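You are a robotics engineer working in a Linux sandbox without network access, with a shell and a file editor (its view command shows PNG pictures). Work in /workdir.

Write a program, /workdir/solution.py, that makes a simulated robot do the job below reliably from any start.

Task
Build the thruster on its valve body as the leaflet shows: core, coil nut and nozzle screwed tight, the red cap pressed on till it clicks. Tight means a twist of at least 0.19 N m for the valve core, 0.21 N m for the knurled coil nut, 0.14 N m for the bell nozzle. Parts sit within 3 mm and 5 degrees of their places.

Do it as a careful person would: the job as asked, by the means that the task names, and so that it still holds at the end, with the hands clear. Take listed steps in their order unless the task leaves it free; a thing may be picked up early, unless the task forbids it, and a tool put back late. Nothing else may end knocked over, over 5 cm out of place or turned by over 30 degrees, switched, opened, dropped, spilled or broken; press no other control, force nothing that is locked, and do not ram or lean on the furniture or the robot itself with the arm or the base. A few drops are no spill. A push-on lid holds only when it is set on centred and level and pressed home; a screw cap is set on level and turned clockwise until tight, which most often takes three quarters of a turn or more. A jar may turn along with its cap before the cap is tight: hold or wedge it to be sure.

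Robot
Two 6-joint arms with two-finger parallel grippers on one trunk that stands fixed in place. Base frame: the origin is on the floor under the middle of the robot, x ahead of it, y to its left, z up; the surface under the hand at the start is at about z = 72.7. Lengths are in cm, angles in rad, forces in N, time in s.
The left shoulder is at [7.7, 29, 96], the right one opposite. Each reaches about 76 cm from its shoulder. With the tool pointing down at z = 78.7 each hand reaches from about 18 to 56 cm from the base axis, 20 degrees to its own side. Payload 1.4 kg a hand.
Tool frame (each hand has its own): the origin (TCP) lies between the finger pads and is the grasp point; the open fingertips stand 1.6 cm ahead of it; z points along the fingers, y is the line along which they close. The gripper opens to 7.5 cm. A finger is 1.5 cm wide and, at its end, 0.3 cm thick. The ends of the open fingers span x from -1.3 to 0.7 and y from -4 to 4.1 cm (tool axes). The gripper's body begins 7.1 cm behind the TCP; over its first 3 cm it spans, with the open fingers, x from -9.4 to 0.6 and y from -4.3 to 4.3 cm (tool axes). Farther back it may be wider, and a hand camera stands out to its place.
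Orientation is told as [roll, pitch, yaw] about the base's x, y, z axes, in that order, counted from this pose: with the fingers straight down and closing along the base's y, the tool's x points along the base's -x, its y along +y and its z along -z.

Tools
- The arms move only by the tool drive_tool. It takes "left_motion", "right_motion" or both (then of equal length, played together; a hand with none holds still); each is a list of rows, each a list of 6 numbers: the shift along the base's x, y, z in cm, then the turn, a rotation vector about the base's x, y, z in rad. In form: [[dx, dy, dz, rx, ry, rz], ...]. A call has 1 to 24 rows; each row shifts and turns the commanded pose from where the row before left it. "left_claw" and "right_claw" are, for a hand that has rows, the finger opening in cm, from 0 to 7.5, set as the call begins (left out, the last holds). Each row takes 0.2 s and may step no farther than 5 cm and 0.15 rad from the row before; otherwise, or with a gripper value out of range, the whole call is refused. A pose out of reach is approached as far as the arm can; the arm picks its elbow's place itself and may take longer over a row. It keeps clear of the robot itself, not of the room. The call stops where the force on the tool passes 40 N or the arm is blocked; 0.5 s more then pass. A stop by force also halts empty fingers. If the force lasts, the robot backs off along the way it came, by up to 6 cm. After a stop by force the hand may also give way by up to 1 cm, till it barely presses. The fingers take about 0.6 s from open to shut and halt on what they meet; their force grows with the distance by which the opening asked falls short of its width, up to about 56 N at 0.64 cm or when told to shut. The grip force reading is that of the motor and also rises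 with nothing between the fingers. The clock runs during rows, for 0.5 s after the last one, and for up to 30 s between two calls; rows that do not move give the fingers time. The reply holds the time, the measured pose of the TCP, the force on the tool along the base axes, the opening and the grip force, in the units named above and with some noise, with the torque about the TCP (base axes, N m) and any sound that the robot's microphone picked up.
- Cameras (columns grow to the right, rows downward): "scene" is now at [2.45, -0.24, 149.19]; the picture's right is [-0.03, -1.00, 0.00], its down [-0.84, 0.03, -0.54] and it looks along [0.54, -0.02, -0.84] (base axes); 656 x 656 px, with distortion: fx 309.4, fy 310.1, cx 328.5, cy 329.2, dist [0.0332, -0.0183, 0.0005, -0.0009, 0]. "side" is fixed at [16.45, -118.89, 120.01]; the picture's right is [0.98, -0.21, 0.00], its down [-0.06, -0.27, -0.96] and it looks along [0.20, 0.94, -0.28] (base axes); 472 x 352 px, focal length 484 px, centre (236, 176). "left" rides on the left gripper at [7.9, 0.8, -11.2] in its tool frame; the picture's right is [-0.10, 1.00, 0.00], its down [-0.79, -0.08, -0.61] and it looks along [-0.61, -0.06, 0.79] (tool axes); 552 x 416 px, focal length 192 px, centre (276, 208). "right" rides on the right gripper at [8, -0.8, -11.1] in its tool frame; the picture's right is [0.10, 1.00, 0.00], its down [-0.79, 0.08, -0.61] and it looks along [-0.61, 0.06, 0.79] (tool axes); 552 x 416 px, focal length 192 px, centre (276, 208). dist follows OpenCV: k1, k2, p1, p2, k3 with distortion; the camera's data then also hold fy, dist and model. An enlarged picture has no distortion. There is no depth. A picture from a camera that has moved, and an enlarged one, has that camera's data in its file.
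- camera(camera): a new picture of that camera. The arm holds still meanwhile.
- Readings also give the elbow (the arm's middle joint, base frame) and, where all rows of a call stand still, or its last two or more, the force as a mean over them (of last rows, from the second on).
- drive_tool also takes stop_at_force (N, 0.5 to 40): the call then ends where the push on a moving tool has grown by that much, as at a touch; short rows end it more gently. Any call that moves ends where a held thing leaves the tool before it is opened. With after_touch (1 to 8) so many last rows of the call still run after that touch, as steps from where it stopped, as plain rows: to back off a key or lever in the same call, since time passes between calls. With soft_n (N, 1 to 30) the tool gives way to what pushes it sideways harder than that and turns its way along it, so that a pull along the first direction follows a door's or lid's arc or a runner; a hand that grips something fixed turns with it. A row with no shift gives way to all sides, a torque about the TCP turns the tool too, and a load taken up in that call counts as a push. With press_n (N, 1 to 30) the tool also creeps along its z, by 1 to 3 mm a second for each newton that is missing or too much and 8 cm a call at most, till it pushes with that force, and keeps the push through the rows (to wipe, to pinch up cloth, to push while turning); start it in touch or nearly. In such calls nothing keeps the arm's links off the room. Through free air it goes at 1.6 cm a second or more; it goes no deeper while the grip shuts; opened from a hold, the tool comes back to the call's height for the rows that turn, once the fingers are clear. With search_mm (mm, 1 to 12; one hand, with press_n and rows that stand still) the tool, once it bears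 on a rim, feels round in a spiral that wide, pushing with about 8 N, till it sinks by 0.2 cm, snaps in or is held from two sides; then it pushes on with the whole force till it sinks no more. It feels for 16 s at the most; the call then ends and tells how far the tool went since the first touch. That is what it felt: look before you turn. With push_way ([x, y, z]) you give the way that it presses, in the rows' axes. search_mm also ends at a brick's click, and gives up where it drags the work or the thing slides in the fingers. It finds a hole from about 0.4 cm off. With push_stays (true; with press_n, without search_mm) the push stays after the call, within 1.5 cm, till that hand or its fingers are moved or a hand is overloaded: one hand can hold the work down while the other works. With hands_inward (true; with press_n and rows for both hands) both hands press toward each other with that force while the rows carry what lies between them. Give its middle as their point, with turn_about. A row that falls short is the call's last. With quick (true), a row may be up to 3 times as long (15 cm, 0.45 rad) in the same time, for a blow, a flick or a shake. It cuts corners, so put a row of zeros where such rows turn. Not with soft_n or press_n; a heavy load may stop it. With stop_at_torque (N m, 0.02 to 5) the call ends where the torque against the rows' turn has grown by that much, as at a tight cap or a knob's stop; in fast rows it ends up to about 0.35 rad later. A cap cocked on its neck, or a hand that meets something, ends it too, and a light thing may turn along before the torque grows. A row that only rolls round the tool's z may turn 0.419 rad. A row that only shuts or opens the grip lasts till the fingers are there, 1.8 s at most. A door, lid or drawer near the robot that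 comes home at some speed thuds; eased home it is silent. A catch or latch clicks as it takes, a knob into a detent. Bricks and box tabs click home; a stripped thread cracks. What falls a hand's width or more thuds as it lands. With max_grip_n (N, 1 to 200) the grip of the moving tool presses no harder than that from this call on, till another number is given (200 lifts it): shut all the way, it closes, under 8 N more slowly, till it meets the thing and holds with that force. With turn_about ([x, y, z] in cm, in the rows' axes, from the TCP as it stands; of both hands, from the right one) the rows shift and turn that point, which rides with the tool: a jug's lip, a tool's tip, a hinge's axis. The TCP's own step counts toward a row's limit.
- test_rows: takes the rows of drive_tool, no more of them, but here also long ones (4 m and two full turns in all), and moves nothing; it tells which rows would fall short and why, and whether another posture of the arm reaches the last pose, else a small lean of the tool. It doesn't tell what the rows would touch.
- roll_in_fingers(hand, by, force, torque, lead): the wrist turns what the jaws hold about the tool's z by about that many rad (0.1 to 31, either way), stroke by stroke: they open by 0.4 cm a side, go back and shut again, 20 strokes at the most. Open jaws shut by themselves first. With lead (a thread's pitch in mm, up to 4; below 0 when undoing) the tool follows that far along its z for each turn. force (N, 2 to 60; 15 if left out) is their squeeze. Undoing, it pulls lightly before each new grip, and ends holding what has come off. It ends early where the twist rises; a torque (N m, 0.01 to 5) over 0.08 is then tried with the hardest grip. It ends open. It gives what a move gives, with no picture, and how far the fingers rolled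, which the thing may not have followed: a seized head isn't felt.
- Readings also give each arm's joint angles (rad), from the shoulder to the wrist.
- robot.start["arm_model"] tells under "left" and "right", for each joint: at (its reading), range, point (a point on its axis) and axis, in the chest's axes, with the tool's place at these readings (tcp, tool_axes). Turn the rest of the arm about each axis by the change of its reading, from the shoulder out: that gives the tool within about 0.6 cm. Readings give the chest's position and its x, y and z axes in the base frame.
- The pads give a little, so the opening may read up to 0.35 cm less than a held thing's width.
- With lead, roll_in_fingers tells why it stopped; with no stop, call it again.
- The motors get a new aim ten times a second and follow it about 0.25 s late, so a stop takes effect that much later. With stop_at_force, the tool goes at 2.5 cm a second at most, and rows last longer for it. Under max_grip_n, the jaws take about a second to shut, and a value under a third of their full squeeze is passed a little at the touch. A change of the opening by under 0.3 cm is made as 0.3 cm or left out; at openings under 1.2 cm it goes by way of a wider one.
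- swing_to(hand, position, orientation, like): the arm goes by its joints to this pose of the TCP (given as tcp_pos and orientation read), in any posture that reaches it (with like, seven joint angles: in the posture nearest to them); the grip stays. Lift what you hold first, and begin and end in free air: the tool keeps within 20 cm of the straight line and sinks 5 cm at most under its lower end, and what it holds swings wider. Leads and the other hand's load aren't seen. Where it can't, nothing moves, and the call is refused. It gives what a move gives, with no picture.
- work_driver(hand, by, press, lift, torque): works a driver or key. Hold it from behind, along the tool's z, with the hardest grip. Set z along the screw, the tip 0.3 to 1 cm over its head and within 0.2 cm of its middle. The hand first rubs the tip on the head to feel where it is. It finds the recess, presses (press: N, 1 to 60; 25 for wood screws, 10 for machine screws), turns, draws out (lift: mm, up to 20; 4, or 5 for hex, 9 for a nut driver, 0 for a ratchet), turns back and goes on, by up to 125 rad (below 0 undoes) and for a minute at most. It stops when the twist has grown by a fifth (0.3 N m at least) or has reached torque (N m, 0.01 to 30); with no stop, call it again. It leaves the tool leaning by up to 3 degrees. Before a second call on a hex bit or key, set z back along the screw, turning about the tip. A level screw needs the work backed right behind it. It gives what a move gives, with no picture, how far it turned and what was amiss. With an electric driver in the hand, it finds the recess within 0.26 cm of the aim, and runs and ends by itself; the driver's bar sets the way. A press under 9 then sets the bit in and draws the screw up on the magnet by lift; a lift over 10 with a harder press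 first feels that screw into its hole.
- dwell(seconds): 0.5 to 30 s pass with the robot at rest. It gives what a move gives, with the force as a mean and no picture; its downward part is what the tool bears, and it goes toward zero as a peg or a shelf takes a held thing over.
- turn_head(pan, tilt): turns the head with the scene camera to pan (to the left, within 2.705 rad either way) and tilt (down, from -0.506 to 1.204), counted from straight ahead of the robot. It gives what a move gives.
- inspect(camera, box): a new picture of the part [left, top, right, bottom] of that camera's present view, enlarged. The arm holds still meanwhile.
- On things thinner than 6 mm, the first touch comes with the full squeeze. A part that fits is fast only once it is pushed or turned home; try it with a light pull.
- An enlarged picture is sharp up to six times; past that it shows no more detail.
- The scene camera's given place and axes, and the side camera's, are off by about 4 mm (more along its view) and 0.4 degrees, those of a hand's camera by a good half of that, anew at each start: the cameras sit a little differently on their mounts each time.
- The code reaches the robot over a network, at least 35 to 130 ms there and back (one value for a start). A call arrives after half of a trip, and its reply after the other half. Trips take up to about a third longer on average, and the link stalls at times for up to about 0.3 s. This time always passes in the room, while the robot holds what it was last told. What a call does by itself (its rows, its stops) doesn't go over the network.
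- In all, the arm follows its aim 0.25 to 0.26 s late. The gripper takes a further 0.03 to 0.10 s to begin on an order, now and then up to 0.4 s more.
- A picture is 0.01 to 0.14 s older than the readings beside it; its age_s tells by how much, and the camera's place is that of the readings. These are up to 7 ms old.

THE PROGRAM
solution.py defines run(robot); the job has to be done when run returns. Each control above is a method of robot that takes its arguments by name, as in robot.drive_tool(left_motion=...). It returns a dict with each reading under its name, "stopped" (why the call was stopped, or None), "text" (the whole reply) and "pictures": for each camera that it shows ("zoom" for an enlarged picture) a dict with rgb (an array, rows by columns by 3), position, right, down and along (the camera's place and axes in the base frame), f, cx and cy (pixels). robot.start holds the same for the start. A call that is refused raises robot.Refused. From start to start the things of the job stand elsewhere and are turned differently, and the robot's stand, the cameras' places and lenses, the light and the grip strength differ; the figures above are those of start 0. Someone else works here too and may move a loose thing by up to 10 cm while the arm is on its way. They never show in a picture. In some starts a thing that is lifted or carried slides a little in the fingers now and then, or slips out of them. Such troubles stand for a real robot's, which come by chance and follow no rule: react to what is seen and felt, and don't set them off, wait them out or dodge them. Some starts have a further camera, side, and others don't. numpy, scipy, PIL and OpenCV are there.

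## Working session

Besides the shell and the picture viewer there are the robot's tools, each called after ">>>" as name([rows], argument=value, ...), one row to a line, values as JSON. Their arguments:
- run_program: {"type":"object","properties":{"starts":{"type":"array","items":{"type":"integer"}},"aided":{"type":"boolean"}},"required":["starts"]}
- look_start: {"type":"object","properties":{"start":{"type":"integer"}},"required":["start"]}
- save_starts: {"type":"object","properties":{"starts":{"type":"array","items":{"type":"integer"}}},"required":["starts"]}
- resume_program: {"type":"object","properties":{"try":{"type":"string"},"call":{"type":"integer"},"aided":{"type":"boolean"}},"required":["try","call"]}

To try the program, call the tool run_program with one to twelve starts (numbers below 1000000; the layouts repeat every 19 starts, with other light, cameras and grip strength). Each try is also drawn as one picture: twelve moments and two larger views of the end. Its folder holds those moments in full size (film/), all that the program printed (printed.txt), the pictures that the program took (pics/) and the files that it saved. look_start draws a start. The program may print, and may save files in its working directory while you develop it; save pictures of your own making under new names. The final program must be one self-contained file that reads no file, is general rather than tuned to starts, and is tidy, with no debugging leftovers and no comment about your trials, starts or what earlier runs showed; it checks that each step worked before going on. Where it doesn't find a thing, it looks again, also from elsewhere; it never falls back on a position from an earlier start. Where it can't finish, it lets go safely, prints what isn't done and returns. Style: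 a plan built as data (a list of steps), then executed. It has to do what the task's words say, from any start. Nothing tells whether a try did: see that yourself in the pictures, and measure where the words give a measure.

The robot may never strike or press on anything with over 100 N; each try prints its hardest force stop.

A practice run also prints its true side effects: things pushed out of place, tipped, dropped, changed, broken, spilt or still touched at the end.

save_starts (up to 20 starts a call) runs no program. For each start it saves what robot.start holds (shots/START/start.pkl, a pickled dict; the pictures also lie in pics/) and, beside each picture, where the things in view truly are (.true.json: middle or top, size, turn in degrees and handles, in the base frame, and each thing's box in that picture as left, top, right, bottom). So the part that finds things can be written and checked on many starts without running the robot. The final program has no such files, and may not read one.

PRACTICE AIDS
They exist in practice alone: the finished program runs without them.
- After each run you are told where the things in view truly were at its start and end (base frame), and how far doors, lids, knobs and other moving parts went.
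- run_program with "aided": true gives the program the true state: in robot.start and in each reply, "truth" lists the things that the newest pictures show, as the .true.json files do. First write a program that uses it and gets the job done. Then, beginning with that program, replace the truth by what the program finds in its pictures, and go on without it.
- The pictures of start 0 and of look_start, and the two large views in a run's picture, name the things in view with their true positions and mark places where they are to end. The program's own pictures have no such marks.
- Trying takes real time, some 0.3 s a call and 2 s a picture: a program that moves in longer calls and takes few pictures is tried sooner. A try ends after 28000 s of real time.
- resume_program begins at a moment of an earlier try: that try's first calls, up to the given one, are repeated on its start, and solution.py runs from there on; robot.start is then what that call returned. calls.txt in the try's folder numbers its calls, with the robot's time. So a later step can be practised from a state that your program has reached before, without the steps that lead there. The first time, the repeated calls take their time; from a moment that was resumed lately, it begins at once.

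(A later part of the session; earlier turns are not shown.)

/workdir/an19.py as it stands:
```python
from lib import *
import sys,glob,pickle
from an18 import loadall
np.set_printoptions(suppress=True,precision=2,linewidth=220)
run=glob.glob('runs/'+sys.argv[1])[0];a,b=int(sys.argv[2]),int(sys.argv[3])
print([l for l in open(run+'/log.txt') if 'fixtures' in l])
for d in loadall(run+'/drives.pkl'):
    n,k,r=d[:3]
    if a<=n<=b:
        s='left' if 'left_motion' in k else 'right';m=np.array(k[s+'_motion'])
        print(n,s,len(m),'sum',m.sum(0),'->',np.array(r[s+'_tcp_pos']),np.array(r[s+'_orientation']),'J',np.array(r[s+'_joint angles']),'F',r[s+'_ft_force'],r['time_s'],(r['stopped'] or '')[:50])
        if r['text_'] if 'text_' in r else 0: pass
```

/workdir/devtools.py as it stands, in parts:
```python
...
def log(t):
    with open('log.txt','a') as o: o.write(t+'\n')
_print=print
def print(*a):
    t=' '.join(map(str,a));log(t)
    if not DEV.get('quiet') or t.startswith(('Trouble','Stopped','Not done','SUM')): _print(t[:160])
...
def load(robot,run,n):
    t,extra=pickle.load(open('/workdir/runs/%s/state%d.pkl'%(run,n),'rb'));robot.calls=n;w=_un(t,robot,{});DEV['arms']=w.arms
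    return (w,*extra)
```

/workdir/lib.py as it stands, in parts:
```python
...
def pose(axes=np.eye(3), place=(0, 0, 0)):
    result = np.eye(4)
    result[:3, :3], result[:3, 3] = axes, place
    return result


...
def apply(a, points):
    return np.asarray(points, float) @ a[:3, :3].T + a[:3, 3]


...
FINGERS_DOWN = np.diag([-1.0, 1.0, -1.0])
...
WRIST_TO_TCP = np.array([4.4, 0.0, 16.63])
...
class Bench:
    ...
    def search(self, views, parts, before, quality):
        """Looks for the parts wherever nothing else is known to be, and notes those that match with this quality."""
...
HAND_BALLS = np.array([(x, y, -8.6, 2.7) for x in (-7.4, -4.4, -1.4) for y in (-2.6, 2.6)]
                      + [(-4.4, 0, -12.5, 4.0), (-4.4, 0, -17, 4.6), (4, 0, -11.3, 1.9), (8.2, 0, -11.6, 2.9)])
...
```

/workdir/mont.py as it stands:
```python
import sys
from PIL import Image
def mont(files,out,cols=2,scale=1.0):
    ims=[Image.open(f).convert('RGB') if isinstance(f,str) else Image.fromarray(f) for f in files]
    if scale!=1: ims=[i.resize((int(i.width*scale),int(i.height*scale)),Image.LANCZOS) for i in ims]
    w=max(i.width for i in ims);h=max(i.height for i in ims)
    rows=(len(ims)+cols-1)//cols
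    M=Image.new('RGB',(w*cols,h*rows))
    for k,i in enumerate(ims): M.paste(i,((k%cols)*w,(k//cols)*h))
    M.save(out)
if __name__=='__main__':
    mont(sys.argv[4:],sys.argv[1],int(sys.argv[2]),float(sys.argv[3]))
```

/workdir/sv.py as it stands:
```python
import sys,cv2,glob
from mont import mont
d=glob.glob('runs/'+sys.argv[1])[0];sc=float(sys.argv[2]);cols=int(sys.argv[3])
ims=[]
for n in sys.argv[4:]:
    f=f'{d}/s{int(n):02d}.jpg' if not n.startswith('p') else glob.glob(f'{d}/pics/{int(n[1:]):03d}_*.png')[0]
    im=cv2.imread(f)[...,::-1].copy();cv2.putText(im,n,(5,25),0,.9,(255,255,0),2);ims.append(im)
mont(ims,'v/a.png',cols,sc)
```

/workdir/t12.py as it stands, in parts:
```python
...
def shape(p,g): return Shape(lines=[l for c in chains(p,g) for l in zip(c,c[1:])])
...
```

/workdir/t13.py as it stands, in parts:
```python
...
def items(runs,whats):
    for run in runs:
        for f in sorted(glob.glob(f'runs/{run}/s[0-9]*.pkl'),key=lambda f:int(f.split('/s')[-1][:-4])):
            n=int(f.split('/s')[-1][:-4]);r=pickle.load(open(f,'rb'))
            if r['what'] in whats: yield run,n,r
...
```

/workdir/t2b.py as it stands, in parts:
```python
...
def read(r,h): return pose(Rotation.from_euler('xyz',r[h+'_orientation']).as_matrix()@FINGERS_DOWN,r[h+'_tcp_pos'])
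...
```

>>> run_program(starts=[0,1,2,3,4,5,6,7,9,10,14,16], aided=true)

```text
start 0: the program ran to its end; ended at 1260 s after 495 calls; force stops 0; side effects: none; picture: runs/044_start0/film.png
truly, at the start (base frame, cm): sintered gas filter middle [41.8, -2.9, 74.0], turned -90.0 degrees; solenoid coil middle [44.2, 27.9, 74.1], turned -119.0 degrees; coil shield middle [49.2, -34.7, 73.6], turned 83.0 degrees; valve core middle [56.0, -26.0, 74.8], turned 23.0 degrees; knurled coil nut middle [48.3, 0.0, 73.4], turned 86.0 degrees; bell nozzle middle [43.6, -15.6, 74.3], turned 139.0 degrees; nozzle dust cap middle [54.2, 26.4, 73.5], turned 47.0 degrees; leaflet middle [70.6, 7.8, 86.0], turned -85.0 degrees
truly, at the end (base frame, cm): sintered gas filter middle [50.6, -7.7, 73.7], turned -149.0 degrees; solenoid coil middle [49.7, -4.1, 74.6], turned 18.0 degrees; coil shield middle [37.9, -4.4, 73.6], turned -135.0 degrees; valve core middle [56.0, -26.0, 74.8], turned 23.0 degrees; knurled coil nut middle [45.1, 17.6, 73.4], turned 87.0 degrees; bell nozzle middle [59.2, 6.9, 74.3], turned 14.0 degrees; nozzle dust cap middle [36.0, 2.5, 73.5], turned 133.0 degrees; mirror segment middle [44.0, -67.0, 73.5], turned -96.0 degrees; mirror segment middle [44.0, -76.0, 73.5], turned -70.0 degrees; mirror segment middle [52.5, -67.0, 73.5], turned -76.0 degrees

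start 1: the program ran to its end; ended at 1033 s after 395 calls; force stops 0; side effects: th filter on the floor; picture: runs/044_start1/film.png
truly, at the start (base frame, cm): sintered gas filter middle [29.2, -4.6, 74.0], turned 83.0 degrees; solenoid coil middle [54.0, 12.5, 74.1], turned 57.0 degrees; coil shield middle [57.9, -22.1, 73.6], turned 166.0 degrees; valve core middle [41.1, -17.0, 74.8], turned 112.0 degrees; knurled coil nut middle [50.2, -31.3, 73.4], turned -69.0 degrees; bell nozzle middle [52.6, 31.4, 74.3], turned 123.0 degrees; nozzle dust cap middle [42.7, 11.3, 73.5], turned -147.0 degrees
truly, at the end (base frame, cm): sintered gas filter middle [27.5, -1.8, 1.5], turned 68.0 degrees; solenoid coil middle [4.2, 18.5, 6.5], turned 159.0 degrees; coil shield middle [33.2, 15.5, 73.6], turned 104.0 degrees; valve core middle [38.0, -27.6, 74.3], turned -178.0 degrees; knurled coil nut middle [50.2, -31.3, 73.4], turned -69.0 degrees; bell nozzle middle [50.2, 3.9, 74.3], turned -28.0 degrees; nozzle dust cap middle [41.0, 2.4, 73.5], turned 22.0 degrees; mirror segment middle [39.0, -67.0, 73.5], turned -96.0 degrees; mirror segment middle [47.5, -67.0, 73.5], turned -76.0 degrees; mirror segment middle [39.0, -76.0, 73.5], turned -70.0 degrees

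start 2: the program ran to its end; ended at 1098 s after 361 calls; force stops 0; side effects: none; picture: runs/044_start2/film.png
truly, at the start (base frame, cm): sintered gas filter middle [41.2, -9.3, 74.0], turned 153.0 degrees; solenoid coil middle [36.7, 30.4, 74.1], turned 166.0 degrees; coil shield middle [34.0, -15.0, 73.6], turned 53.0 degrees; valve core middle [25.6, -29.0, 74.8], turned -158.0 degrees; knurled coil nut middle [28.5, 3.5, 73.4], turned 171.0 degrees; bell nozzle middle [30.3, 9.7, 74.3], turned 51.0 degrees; nozzle dust cap middle [52.9, 33.5, 73.5], turned 151.0 degrees
truly, at the end (base frame, cm): sintered gas filter middle [45.0, -5.7, 73.7], turned -154.0 degrees; solenoid coil middle [45.3, 29.6, 74.1], turned 168.0 degrees; coil shield middle [34.0, -15.0, 73.6], turned 53.0 degrees; valve core middle [25.6, -29.0, 74.8], turned -158.0 degrees; knurled coil nut middle [28.5, 3.5, 73.4], turned 171.0 degrees; bell nozzle middle [45.8, 10.7, 74.8], turned 119.0 degrees; nozzle dust cap middle [38.1, -4.0, 73.5], turned 124.0 degrees; mirror segment middle [34.0, -57.0, 73.5], turned -96.0 degrees; mirror segment middle [34.0, -66.0, 73.5], turned -70.0 degrees; mirror segment middle [42.5, -57.0, 73.5], turned -76.0 degrees; mirror segment middle [42.5, -66.0, 73.5], turned -87.0 degrees

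start 3: the program ran to its end; ended at 1187 s after 492 calls; force stops 0; side effects: none; picture: runs/044_start3/film.png
truly, at the start (base frame, cm): sintered gas filter middle [56.0, 38.9, 74.0], turned 116.0 degrees; solenoid coil middle [42.7, 29.6, 74.1], turned -87.0 degrees; coil shield middle [52.2, -15.5, 73.6], turned -148.0 degrees; valve core middle [31.9, -25.5, 74.8], turned -91.0 degrees; knurled coil nut middle [47.0, 3.4, 73.4], turned 123.0 degrees; bell nozzle middle [51.5, -4.7, 74.3], turned 95.0 degrees; nozzle dust cap middle [52.8, 26.0, 73.5], turned 124.0 degrees; mirror segment middle [44.0, -52.0, 73.5], turned -96.0 degrees; mirror segment middle [44.0, -61.0, 73.5], turned -70.0 degrees; mirror segment middle [52.5, -52.0, 73.5], turned -76.0 degrees; mirror segment middle [52.5, -61.0, 73.5], turned -87.0 degrees
truly, at the end (base frame, cm): sintered gas filter middle [50.5, 22.8, 73.7], turned 116.0 degrees; solenoid coil middle [48.7, 4.5, 74.1], turned -33.0 degrees; coil shield middle [43.7, 24.7, 73.6], turned 56.0 degrees; valve core middle [31.9, -25.5, 74.8], turned -91.0 degrees; knurled coil nut middle [45.9, -18.0, 73.4], turned 120.0 degrees; bell nozzle middle [45.7, -8.9, 74.3], turned -173.0 degrees; nozzle dust cap middle [38.6, -1.6, 73.5], turned -21.0 degrees; mirror segment middle [44.0, -52.0, 73.5], turned -96.0 degrees; mirror segment middle [44.0, -61.0, 73.5], turned -70.0 degrees; mirror segment middle [52.5, -52.0, 73.5], turned -76.0 degrees; mirror segment middle [52.5, -61.0, 73.5], turned -87.0 degrees

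start 4: the program ran to its end; ended at 1085 s after 452 calls; force stops 0; side effects: none; picture: runs/044_start4/film.png
truly, at the start (base frame, cm): sintered gas filter middle [46.9, 14.4, 74.0], turned -141.0 degrees; solenoid coil middle [53.8, 21.5, 74.1], turned -162.0 degrees; coil shield middle [44.7, -19.9, 73.6], turned 133.0 degrees; valve core middle [39.8, 3.1, 74.8], turned 69.0 degrees; knurled coil nut middle [58.0, -28.3, 73.4], turned -170.0 degrees; bell nozzle middle [52.4, 46.6, 74.3], turned -141.0 degrees; nozzle dust cap middle [54.1, 31.4, 73.5], turned 48.0 degrees
truly, at the end (base frame, cm): sintered gas filter middle [55.8, 22.5, 73.7], turned -6.0 degrees; solenoid coil middle [57.2, -5.1, 74.1], turned -16.0 degrees; coil shield middle [32.8, 8.7, 73.6], turned -61.0 degrees; valve core middle [39.8, -18.1, 74.3], turned 30.0 degrees; knurled coil nut middle [58.0, -28.3, 73.4], turned -170.0 degrees; bell nozzle middle [33.0, -26.9, 74.3], turned 8.0 degrees; nozzle dust cap middle [37.5, -1.1, 73.5], turned -18.0 degrees; mirror segment middle [44.0, -52.0, 73.5], turned -96.0 degrees; mirror segment middle [44.0, -61.0, 73.5], turned -70.0 degrees; mirror segment middle [52.5, -52.0, 73.5], turned -76.0 degrees; mirror segment middle [52.5, -61.0, 73.5], turned -87.0 degrees

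start 5: the program ran to its end; ended at 1140 s after 420 calls; force stops 0; side effects: none; picture: runs/044_start5/film.png
truly, at the start (base frame, cm): sintered gas filter middle [25.1, 12.6, 74.0], turned -83.0 degrees; solenoid coil middle [54.4, 24.8, 74.1], turned 119.0 degrees; coil shield middle [54.2, -30.0, 73.6], turned 93.0 degrees; valve core middle [40.9, -18.4, 74.8], turned 116.0 degrees; knurled coil nut middle [30.2, 0.1, 73.4], turned -103.0 degrees; bell nozzle middle [48.3, -7.2, 74.3], turned 123.0 degrees; nozzle dust cap middle [42.9, 45.5, 73.5], turned 14.0 degrees; mirror segment middle [39.0, -57.0, 73.5], turned -96.0 degrees; mirror segment middle [47.5, -57.0, 73.5], turned -76.0 degrees; mirror segment middle [39.0, -66.0, 73.5], turned -70.0 degrees; mirror segment middle [47.5, -66.0, 73.5], turned -87.0 degrees; leaflet middle [71.5, 12.9, 86.0], turned -89.0 degrees
truly, at the end (base frame, cm): sintered gas filter middle [51.9, -3.5, 73.7], turned 86.0 degrees; solenoid coil middle [46.0, 27.2, 74.1], turned -101.0 degrees; coil shield middle [39.5, 7.2, 75.1], turned 31.0 degrees; valve core middle [40.9, -18.4, 74.8], turned 116.0 degrees; knurled coil nut middle [39.1, 27.2, 73.4], turned -74.0 degrees; bell nozzle middle [58.6, 2.0, 74.3], turned 153.0 degrees; nozzle dust cap middle [39.3, -1.1, 73.5], turned -52.0 degrees; mirror segment middle [39.0, -57.0, 73.5], turned -96.0 degrees; mirror segment middle [39.0, -66.0, 73.5], turned -70.0 degrees; mirror segment middle [47.5, -57.0, 73.5], turned -76.0 degrees; mirror segment middle [47.5, -66.0, 73.5], turned -87.0 degrees

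start 6: the program ran to its end; ended at 1138 s after 387 calls; force stops 0; side effects: none; picture: runs/044_start6/film.png
truly, at the start (base frame, cm): sintered gas filter middle [31.6, 24.3, 74.0], turned -96.0 degrees; solenoid coil middle [47.3, 5.9, 74.1], turned 91.0 degrees; coil shield middle [31.5, -14.1, 73.6], turned 53.0 degrees; valve core middle [23.4, -24.6, 74.8], turned 164.0 degrees; knurled coil nut middle [43.0, -15.5, 73.4], turned -129.0 degrees; bell nozzle middle [24.4, 10.8, 74.3], turned 178.0 degrees; nozzle dust cap middle [42.2, 23.0, 73.5], turned 97.0 degrees
truly, at the end (base frame, cm):

start 7: the program ran to its end; ended at 1352 s after 455 calls; force stops 0; side effects: none; picture: runs/044_start7/film.png
truly, at the start (base frame, cm): sintered gas filter middle [39.5, 24.7, 74.0], turned -126.0 degrees; solenoid coil middle [29.1, 38.8, 74.1], turned 141.0 degrees; coil shield middle [40.3, -6.0, 73.6], turned -38.0 degrees; valve core middle [34.1, 12.1, 74.8], turned -31.0 degrees; knurled coil nut middle [61.9, -13.1, 73.4], turned 171.0 degrees; bell nozzle middle [47.4, -5.5, 74.3], turned 156.0 degrees; nozzle dust cap middle [46.9, 16.5, 73.5], turned -30.0 degrees; leaflet middle [69.2, 20.2, 86.0], turned -92.0 degrees
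truly, at the end (base frame, cm): sintered gas filter middle [52.4, 12.9, 73.7], turned -177.0 degrees; solenoid coil middle [37.4, 0.0, 74.7], turned 75.0 degrees; coil shield middle [43.6, -4.2, 73.6], turned 78.0 degrees; valve core middle [32.7, 17.8, 74.3], turned -61.0 degrees; knurled coil nut middle [61.9, -13.1, 73.4], turned 171.0 degrees; bell nozzle middle [46.4, 27.5, 74.3], turned -77.0 degrees; nozzle dust cap middle [41.8, 5.6, 73.5], turned 90.0 degrees; mirror segment middle [39.0, -57.0, 73.5], turned -96.0 degrees; mirror segment middle [39.0, -66.0, 73.5], turned -70.0 degrees; mirror segment middle [47.5, -57.0, 73.5], turned -76.0 degrees; mirror segment middle [47.5, -66.0, 73.5], turned -87.0 degrees

start 9: the program ran to its end; ended at 1305 s after 435 calls; force stops 0; side effects: none; picture: runs/044_start9/film.png
truly, at the start (base frame, cm): sintered gas filter middle [61.9, 28.5, 74.0], turned -3.0 degrees; solenoid coil middle [30.8, 42.5, 74.1], turned 67.0 degrees; coil shield middle [46.1, 0.1, 73.6], turned -116.0 degrees; valve core middle [58.6, -15.6, 74.8], turned 161.0 degrees; knurled coil nut middle [46.2, -16.2, 73.4], turned -105.0 degrees; bell nozzle middle [34.7, 33.0, 74.3], turned 78.0 degrees; nozzle dust cap middle [52.3, 22.7, 73.5], turned -173.0 degrees
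truly, at the end (base frame, cm): sintered gas filter middle [58.3, 23.2, 73.7], turned 174.0 degrees; solenoid coil middle [58.8, 13.7, 75.7], turned 37.0 degrees; coil shield middle [47.3, 18.4, 73.6], turned 165.0 degrees; valve core middle [58.6, -15.6, 74.8], turned 161.0 degrees; knurled coil nut middle [39.7, -27.8, 73.4], turned -105.0 degrees; bell nozzle middle [55.7, 0.1, 74.3], turned -145.0 degrees; nozzle dust cap middle [37.0, 1.1, 73.5], turned -80.0 degrees; mirror segment middle [44.0, -52.0, 73.5], turned -96.0 degrees; mirror segment middle [44.0, -61.0, 73.5], turned -70.0 degrees; mirror segment middle [52.5, -52.0, 73.5], turned -76.0 degrees; mirror segment middle [52.5, -61.0, 73.5], turned -87.0 degrees

start 10: the program ran to its end; ended at 1135 s after 400 calls; force stops 1, the hardest at 40 N; side effects: none; picture: runs/044_start10/film.png
truly, at the start (base frame, cm): sintered gas filter middle [38.0, 3.9, 74.0], turned 154.0 degrees; solenoid coil middle [36.8, 36.2, 74.1], turned -178.0 degrees; coil shield middle [25.9, -3.9, 73.6], turned 89.0 degrees; valve core middle [42.4, 14.5, 74.8], turned -156.0 degrees; knurled coil nut middle [53.7, -1.8, 73.4], turned 13.0 degrees; bell nozzle middle [51.5, 25.1, 74.3], turned 48.0 degrees; nozzle dust cap middle [44.2, 33.3, 73.5], turned 92.0 degrees
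truly, at the end (base frame, cm): sintered gas filter middle [33.9, 13.3, 73.7], turned -26.0 degrees; solenoid coil middle [36.8, 36.2, 74.1], turned -178.0 degrees; coil shield middle [40.8, -4.1, 73.6], turned -138.0 degrees; valve core middle [42.2, 15.0, 74.8], turned 113.0 degrees; knurled coil nut middle [46.8, -18.1, 73.4], turned 13.0 degrees; bell nozzle middle [50.6, 0.4, 74.3], turned 143.0 degrees; nozzle dust cap middle [44.2, 33.3, 73.5], turned 92.0 degrees; mirror segment middle [39.0, -52.0, 73.5], turned -96.0 degrees; mirror segment middle [39.0, -61.0, 73.5], turned -70.0 degrees; mirror segment middle [47.5, -52.0, 73.5], turned -76.0 degrees; mirror segment middle [47.5, -61.0, 73.5], turned -87.0 degrees

start 14: the program ran to its end; ended at 1436 s after 416 calls; force stops 0; side effects: none; picture: runs/044_start14/film.png
truly, at the start (base frame, cm): sintered gas filter middle [52.5, -7.5, 74.0], turned -120.0 degrees; solenoid coil middle [40.5, 15.5, 74.1], turned -128.0 degrees; coil shield middle [38.5, -27.0, 73.6], turned -155.0 degrees; valve core middle [33.0, 3.8, 74.8], turned 99.0 degrees; knurled coil nut middle [23.5, 13.2, 73.4], turned 87.0 degrees; bell nozzle middle [40.5, -10.0, 74.3], turned -119.0 degrees; nozzle dust cap middle [35.1, 25.2, 73.5], turned 174.0 degrees; leaflet middle [61.9, 19.6, 86.0], turned -83.0 degrees
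truly, at the end (base frame, cm): sintered gas filter middle [38.2, -0.4, 73.7], turned -150.0 degrees; solenoid coil middle [46.1, -26.4, 74.1], turned -62.0 degrees; coil shield middle [38.5, -27.0, 73.6], turned -155.0 degrees; valve core middle [28.5, 3.2, 74.8], turned -173.0 degrees; knurled coil nut middle [23.5, 13.2, 73.4], turned 87.0 degrees; bell nozzle middle [37.0, -2.0, 74.3], turned 58.0 degrees; nozzle dust cap middle [35.4, -4.8, 73.5], turned -21.0 degrees; mirror segment middle [34.0, -57.0, 73.5], turned -96.0 degrees; mirror segment middle [34.0, -66.0, 73.5], turned -70.0 degrees; mirror segment middle [42.5, -57.0, 73.5], turned -76.0 degrees; mirror segment middle [42.5, -66.0, 73.5], turned -87.0 degrees

start 16: the program ran to its end; ended at 1147 s after 510 calls; force stops 0; side effects: none; picture: runs/044_start16/film.png
truly, at the start (base frame, cm): sintered gas filter middle [35.3, 10.0, 74.0], turned -151.0 degrees; solenoid coil middle [40.6, 4.1, 74.1], turned -22.0 degrees; coil shield middle [48.2, -29.9, 73.6], turned -114.0 degrees; valve core middle [28.8, -7.2, 74.8], turned -104.0 degrees; knurled coil nut middle [38.8, -31.2, 73.4], turned -90.0 degrees; bell nozzle middle [52.7, 14.9, 74.3], turned 114.0 degrees; nozzle dust cap middle [45.9, -15.8, 73.5], turned 93.0 degrees; mirror segment middle [39.0, -67.0, 73.5], turned -96.0 degrees
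truly, at the end (base frame, cm): sintered gas filter middle [56.3, -13.7, 73.7], turned -136.0 degrees; solenoid coil middle [32.4, 9.4, 74.1], turned -92.0 degrees; coil shield middle [34.6, -17.5, 74.7], turned -179.0 degrees; valve core middle [28.8, -7.2, 74.8], turned -104.0 degrees; knurled coil nut middle [38.8, -31.2, 73.4], turned -90.0 degrees; bell nozzle middle [46.4, -4.5, 74.8], turned -145.0 degrees; nozzle dust cap middle [32.1, -15.5, 73.5], turned -73.0 degrees; mirror segment middle [39.0, -67.0, 73.5], turned -96.0 degrees; mirror segment middle [47.5, -67.0, 73.5], turned -76.0 degrees; mirror segment middle [39.0, -76.0, 73.5], turned -70.0 degrees
```

```bash
cd /workdir && export OMP_NUM_THREADS=1 OPENBLAS_NUM_THREADS=1 && cat > an21.py <<'E'
import sys,re,glob,numpy as np,collections
S=collections.defaultdict(collections.Counter)
for run in sorted(glob.glob('runs/'+sys.argv[1])):
    L=open(run+'/log.txt').read().split('\n');body=np.array(re.search(r'fixtures .*\[(.*)\]','\n'.join(L))[1].split(),float)
    for i,l in enumerate(L):
        m=re.match(r'(\d+)@\d+ DROP (.+?) \[',l)
        if not m: continue
        p=m[2];ev=[];first=None;out=None
        for k in L[i+1:]:
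            s=re.match(r'(\d+)@\d+ SEEN '+p+r' (.*) T \[(.*?)\] y(\S+) t(\d+)',k)
            if s:
                T=np.array(s[3].split(','),float)
                if first is None: first=(s[1],(T[:2]-body).round(1),T[2],s[5])
                ev.append('t'+s[5]+('?' if 'none' in s[2] else ''))
            if ' shove ' in k: ev.append('SHOVE')
            g=re.search(r' grasp (.+?) (left|right) \S+ via',k)
            if g: ev.append('via' if g[1]==p else 'clear')
            if k.startswith('trouble'):
                ev.append('!'+next((v for a,v in (('other way','flip'),('no longer','moved'),('not to be','unseen'),('neither',''),('not in the hand','LOST'),('left the tool','LOST'),('get round','round'),('sits badly','bad'),('no good','nogood')) if a in k),k[8:60]))
            if ' HELD '+p in k: out='ok';break
            if ' STUCK '+p in k: out='stuck';break
        if out is None or first is None: continue
        S[p][out]+=1
        if p in sys.argv[2:] and (out!='ok' or any(e[0]=='!' for e in ev) or len(ev)>5): print(run[9:],p,out,*first,' '.join(ev))
for p in S: print(p,dict(S[p]))
E
python an21.py '044*' cap shield; grep -h -B3 -A3 "STOP" runs/044_start10/log.txt | cut -c1-200 | head -30
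```

```text
start0 shield ok 395 [-11.1  10.9] 73.6 0 !flip SHOVE ! !flip SHOVE ! !flip SHOVE ! !flip SHOVE ! clear clear clear clear clear clear t0
start0 cap stuck 89 [-19.5  27.4] 73.5 180 t180 !flip t180 SHOVE ! t180 !flip t180 SHOVE ! t180 !flip t180 SHOVE ! t180 !flip t180 SHOVE !
start0 shield stuck 413 [-18.   -5.6] 73.6 180 t180 !flip t180 SHOVE ! t180 !flip t180 SHOVE ! t180 !flip t180 clear t180 clear !flip t180 SHOVE ! t180 !flip
start10 shield stuck 52 [-14.8 -19.9] 73.6 180 t180 !flip t180 SHOVE ! t180 !flip t180 SHOVE ! t180 !flip t180 clear t180 SHOVE ! t180 !flip t180 SHOVE !
start14 cap stuck 110 [-3.2 -8.2] 73.5 180 t180 !flip t180 SHOVE ! t180 !flip t180 SHOVE ! t180 !flip t180 SHOVE ! t180 !flip t180 SHOVE !
start16 cap stuck 52 [-18.8  -9.8] 73.5 180 t180 !flip t180 !flip t180 !flip t180 !flip t180 !flip t180 !flip t180 !flip t180 !flip
start2 cap stuck 294 [-8.2 10. ] 73.5 180 t180 !flip t180 SHOVE ! t180 !flip t180 SHOVE ! t180 !flip t180 SHOVE ! t180 !flip t180 SHOVE !
start3 cap stuck 413 [-25.    7.4] 73.5 180 t180 !flip t180 SHOVE ! t180 !flip t180 SHOVE ! t180 !flip t180 SHOVE ! t180 !flip t180 clear t180 SHOVE !
start4 cap stuck 255 [-18.5 -19.3] 73.5 180 t180 !flip t180 clear t180 SHOVE ! t180 !flip t180 clear t180 SHOVE ! t180 !flip t180 SHOVE ! t180 !flip t180 SHOVE !
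start5 cap stuck 150 [-13.5  12.2] 73.5 180 t180 !flip t180 SHOVE ! t180 !flip t180 SHOVE ! t180 !flip t180 clear t180 SHOVE ! t180 !flip t180 clear t180 SHOVE !
start5 shield stuck 356 [-12.3   3.7] 75.1 90 t90 !moved t90 via !flip t90 !LOST t90 !flip t90 !flip t90 !flip t90 !flip t90 !flip
start6 cap stuck 228 [-7.1 32.3] 73.5 180 t180 !flip t180 SHOVE ! t180 !flip t180 SHOVE ! t180 !flip t180 SHOVE ! t180 !flip t180 SHOVE !
start6 shield stuck 313 [-5.6 32.9] 73.6 180 t180 SHOVE ! t180 SHOVE ! t180 !flip t180 SHOVE ! t180 clear !flip t180 SHOVE ! t180 SHOVE ! t180 !flip
start7 cap stuck 148 [-8.5 10.7] 73.5 180 t180 !flip t180 SHOVE ! t180 !flip t180 SHOVE ! t180 !flip t180 SHOVE ! t180 !flip t180 SHOVE !
start7 shield stuck 363 [-17.   -9.1] 73.6 180 t180 !flip t180 SHOVE ! t180 !flip t180 clear t180 SHOVE ! t180 SHOVE ! t180 !flip t180 SHOVE ! t180 !flip
start9 cap stuck 349 [-12.8 -23.2] 73.5 180 t180 clear t180 SHOVE ! t180 SHOVE ! t180 SHOVE ! t180 !flip t180 SHOVE ! t180 !flip t180 SHOVE ! t180 !flip
shield {'ok': 7, 'stuck': 5}
cap {'stuck': 10, 'ok': 1}
coil {'ok': 10}
filter {'ok': 30, 'stuck': 1}
nozzle {'ok': 11, 'stuck': 1}
80@207 SEEN shield [35.3 -5.9 73.6] t180 0.80 T [36.0, -6.1, 73.6] y-134.0 t180
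80@207 survey [0.73 0.73 0.80 0.82 0.89 0.49 0.59]
80@207 shove left -5.14 [5.20 3.00 0.00] [0.49 -0.59 -0.64] [35.35 -5.92 73.65]
   STOP 83 stopped in row 2 (left hand): the force on the tool passed its limit at 40 N (the readings are from after the stop); the commanded pose is now the measured one
  83@246 down [-0.34 0.39 0.01]
  84@246 at part [0.12 -0.05 0.06]
85@248 shoved [-0.26 0.02 -0.15] [-2.00 2.60 1.70]
```

```bash
cd /workdir && export OMP_NUM_THREADS=1 OPENBLAS_NUM_THREADS=1 && python an21.py '044*' filter coil nozzle | cut -c1-260
```

```text
start1 filter ok 182 [ -7.7 -12.7] 73.7 90 t90 clear t90 via t90 via t180
start10 filter ok 298 [-5.5 -2.6] 73.7 90 clear clear clear t90 via t90 via t180
start14 filter ok 211 [-4.2  2.6] 74.7 90 t90 via t90 via t90 via t0
start14 filter stuck 329 [-9.2 -3.8] 73.7 90 clear t90? clear t90 ! t90 ! t90 ! t90 ! t90 ! t90 ! t90 ! t90 !
start16 filter ok 177 [ 6.6 -2.6] 73.7 90 t90 SHOVE ! t90 SHOVE ! t90 via t90 via t180
start16 filter ok 430 [ 1.4 -5.3] 74.7 89 t89 SHOVE ! t90 clear t90 via t90 via t0
start2 filter ok 55 [-4.8  7.5] 73.7 90 t90 via !LOST t90 clear t90 clear t90 clear t90 clear t90 clear !nogood t90 clear !moved t90 via t180
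start2 nozzle stuck 226 [-1.6  6.6] 74.8 67 t67? !unseen t67 !moved t67? !unseen
start3 filter ok 300 [-18.4   2.2] 73.7 90 clear clear clear SHOVE ! SHOVE ! SHOVE ! t90 via t0 !moved t0
start3 nozzle ok 237 [ 5.  -6.8] 74.7 92 t92 SHOVE ! t81 SHOVE ! t81 SHOVE ! t80
start3 filter ok 342 [-2.1  5.4] 74.7 89 t89 via !LOST t35 SHOVE ! t90 via t180
start4 filter ok 356 [  8.5 -37.1] 73.7 90 !flip clear SHOVE ! !flip clear SHOVE ! !flip SHOVE ! !flip SHOVE ! t90 via t90 via t179
start4 filter ok 407 [-5.5  2.5] 73.7 90 t90 SHOVE ! t90 via t180
start5 filter ok 268 [-9.4 -6.2] 73.7 90 t90 clear !flip t90 SHOVE ! t90 via t90 via t180
start6 filter ok 52 [-2.4 -7.8] 73.7 90 t90 clear t90 SHOVE ! t90 via t90 via t172
start7 filter ok 85 [-13.3   5.4] 73.7 90 t90 clear t90 via !LOST t0
start7 filter ok 292 [1.7 9.3] 74.0 180 !flip SHOVE ! !flip SHOVE ! !flip SHOVE ! !flip SHOVE ! clear clear t180
start9 filter ok 52 [-5.9 -3.1] 73.7 90 t90 via !moved t90 via t90 via t0
start9 nozzle ok 275 [-0.2 -8.6] 74.8 68 t68 SHOVE ! t80
shield {'ok': 7, 'stuck': 5}
cap {'stuck': 10, 'ok': 1}
coil {'ok': 10}
filter {'ok': 30, 'stuck': 1}
nozzle {'ok': 11, 'stuck': 1}
```

```bash
cd /workdir && export OMP_NUM_THREADS=1 OPENBLAS_NUM_THREADS=1; awk '/^356@/,/STUCK/' runs/044_start5/log.txt | grep -E "SEEN|hover|grasp|trouble|lay|hold" | cut -c1-150; awk '/^52@/,/STUCK/' runs/044_start16/log.txt | grep -E "SEEN|hover|grasp" | head -9 | cut -c1-150; python an19.py 044_start10 81 85 | cut -c1-220
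```

```text
356@974 SEEN shield [51.1 -3.3 75.1] t90 0.55 T [39.5, 7.2, 75.1] y31.0 t90
356@974 grasp shield right 3.42  False
358@984 hover 0.30 [1.67 1.27 0.57] 0.40 <52>
trouble the shield is no longer where it was
363@993 SEEN shield [51.1 -3.3 75.1] t90 0.55 T [39.5, 7.2, 75.1] y31.0 t90
366@1008 grasp shield right 8.40 via False
369@1016 hover 0.62 [-0.09 -0.13 -0.03] 0.65 <53>
trouble the shield lies the other way round
375@1026 SEEN shield [51.1 -3.3 75.1] t90 0.55 T [39.5, 7.2, 75.1] y31.0 t90
375@1026 grasp shield right 3.38  False
377@1036 hover 0.54 [1.45 -0.30 1.47] 0.51 <54>
trouble the shield is not in the hand
387@1051 SEEN shield [51.1 -3.3 75.1] t90 0.55 T [39.5, 7.2, 75.1] y31.0 t90
387@1051 grasp shield right 3.37  False
389@1062 hover 0.25 [0.53 1.28 -0.30] 0.55 <55>
trouble the shield lies the other way round
394@1069 SEEN shield [51.1 -3.3 75.1] t90 0.55 T [39.5, 7.2, 75.1] y31.0 t90
394@1069 grasp shield right 3.37  False
396@1080 hover 0.29 [1.59 1.28 -0.19] 0.54 <56>
trouble the shield lies the other way round
401@1088 SEEN shield [51.1 -3.3 75.1] t90 0.55 T [39.5, 7.2, 75.1] y31.0 t90
401@1088 grasp shield right 3.40  False
403@1099 hover 0.26 [1.30 1.50 -0.38] 0.53 <57>
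trouble the shield lies the other way round
408@1106 SEEN shield [51.1 -3.3 75.1] t90 0.55 T [39.5, 7.2, 75.1] y31.0 t90
408@1106 grasp shield right 3.41  False
410@1116 hover 0.30 [1.68 1.22 0.74] 0.53 <58>
trouble the shield lies the other way round
415@1123 SEEN shield [51.1 -3.3 75.1] t90 0.55 T [39.5, 7.2, 75.1] y31.0 t90
415@1123 grasp shield right 3.37  False
417@1133 hover 0.26 [0.54 1.24 -0.07] 0.54 <59>
trouble the shield lies the other way round
52@97 SEEN cap [ 32.6 -16.8  73.5] t0 0.62 T [33.0, -16.4, 73.5] y-78.0 t180
52@97 grasp cap right 0.91  False
54@102 hover 0.49 [-0.08 -0.24 -0.34] 0.68 <21>
59@108 SEEN cap [ 32.6 -16.8  73.5] t0 0.62 T [33.0, -16.4, 73.5] y-78.0 t180
59@108 grasp cap right 0.91  False
61@113 hover 0.48 [-0.04 -0.22 -0.40] 0.70 <22>
66@119 SEEN cap [ 32.6 -16.8  73.5] t0 0.62 T [33.0, -16.4, 73.5] y-78.0 t180
66@119 grasp cap right 0.91  False
68@124 hover 0.47 [-0.04 -0.27 -0.39] 0.69 <23>
['6@7 fixtures 0.69 0.75 [51.25 8.97]\n']
81 left 23 sum [  9.36 -56.51 -22.72   0.03  -0.53  -1.75] -> [32.46 -7.09 79.8 ] [-0.01 -0.89 -0.91] J [ 0.96  0.52  0.    2.25 -0.52  1.6   0.03] F [1.1, 0.2, 0.7] 242.8 
82 left 5 sum [ 0.01 -1.71 -3.1  -0.02 -0.   -0.06] -> [31.89 -7.27 75.85] [-0.02 -0.88 -0.93] J [ 0.96  0.65  0.    2.24 -0.63  1.58  0.02] F [-0.1, 1.3, 1.7] 244.4 
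83 left 2 sum [ 1.17  0.97 -1.39  0.01 -0.    0.07] -> [31.98 -7.11 74.82] [-0.01 -0.87 -0.93] J [ 0.96  0.69  0.    2.24 -0.66  1.59  0.02] F [0.4, 0.9, 0.4] 245.5 stopped in row 2 (left hand): the force on the too
84 left 2 sum [ 0.27 -0.25 -0.74 -0.01 -0.03 -0.01] -> [32.27 -7.38 74.75] [-0.01 -0.89 -0.93] J [ 0.96  0.7   0.    2.24 -0.7   1.59  0.02] F [0.2, 0.0, 0.6] 246.5 
85 left 7 sum [ 5.2   3.38 -0.31  0.02  0.04 -0.  ] -> [37.37 -4.31 74.71] [-0.01 -0.89 -0.93] J [ 0.8   0.72  0.    2.2  -0.66  1.46 -0.08] F [-2.0, 2.6, 1.7] 248.4 
```

```bash
cd /workdir && export OMP_NUM_THREADS=1 OPENBLAS_NUM_THREADS=1 && python sv.py 044_start5 0.7 3 52 53 55 p356 p355 p365; ls runs/044_start10/pics | sed -n '/^07[0-9]\|^08[0-9]/p' | tr '\n' ' '; python - <<'E'
exec(open('lib.py').read());exec(open('devtools.py').read())
d=pickle.load(open('runs/044_start10/survey80.pkl','rb'))
for k,t in d['truth'].items():
    if 'mirror' not in k:_print(k,t['centre'],t.get('yaw'),t.get('tilt'))
T=pose(Rotation.from_euler('xyz',[-0.01,-0.87,-0.93]).as_matrix()@FINGERS_DOWN,[31.98,-7.11,74.82])
_print(apply(T,HAND_BALLS[:,:3]),apply(T,-WRIST_TO_TCP))
E
```

```text
074_zoom.json 074_zoom.png 075_zoom.json 075_zoom.png 088_zoom.json 088_zoom.png 089_zoom.json 089_zoom.png sintered gas filter [38.0, 3.9, 74.0] 154.0 0
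solenoid coil [36.8, 36.2, 74.1] -178.0 0
coil shield [36.0, -6.1, 73.6] -134.0 180
valve core [42.4, 14.5, 74.8] -156.0 90
knurled coil nut [53.7, -1.8, 73.4] 13.0 0
bell nozzle [51.5, 25.1, 74.3] 48.0 80
nozzle dust cap [44.2, 33.3, 73.5] 92.0 0
leaflet [68.0, 25.4, 86.0] -85.0 0
[[28.88 -7.15 86.04]
 [33.07 -4.08 86.  ]
 [27.72 -5.6  83.75]
 [31.91 -2.53 83.71]
 [26.56 -4.05 81.45]
 [30.76 -0.97 81.42]
 [28.06 -1.65 86.24]
 [26.04  1.13 89.14]
 [25.37  1.95 79.05]
 [23.61  4.3  76.03]] [26.21  0.9  88.91]Traceback (most recent call last):
  File "/workdir/sv.py", line 6, in <module>
    f=f'{d}/s{int(n):02d}.jpg' if not n.startswith('p') else glob.glob(f'{d}/pics/{int(n[1:]):03d}_*.png')[0]
                                                             ~~~~~~~~~~~~~~~~~~~~~~~~~~~~~~~~~~~~~~~~~~~~~^^^
IndexError: list index out of range
```

View /workdir/v/a.png

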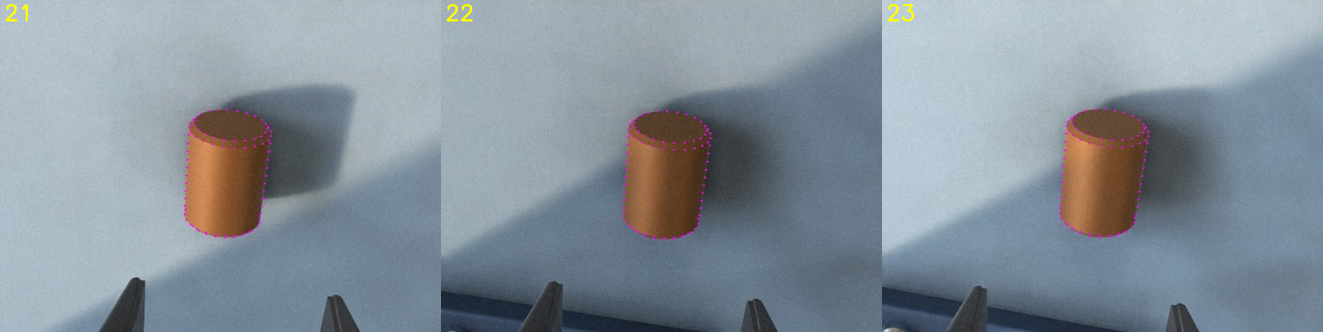

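```bash
cd /workdir && export OMP_NUM_THREADS=1 OPENBLAS_NUM_THREADS=1 && ls runs/044_start5/pics | sed -n '/^3[56][0-9].*png/p' | tr '\n' ' '; python - <<'E'
import pickle,cv2,numpy as np
from mont import mont
d=pickle.load(open('runs/044_start5/survey356.pkl','rb'))
ims=[cv2.imdecode(s['png'],1) for s in d['shots']]+[cv2.imread('runs/044_start5/s%d.jpg'%n)[...,::-1].copy() for n in (52,53,55)]
ims=[cv2.resize(i,(560,560*i.shape[0]//i.shape[1])) for i in ims]
ims=[np.pad(i,((0,560-i.shape[0]),(0,0),(0,0))) for i in ims]
mont(ims,'v/a.png',3,0.8)
E
```

```text
354_zoom.png 363_zoom.png 364_zoom.png 367_zoom.png 
```

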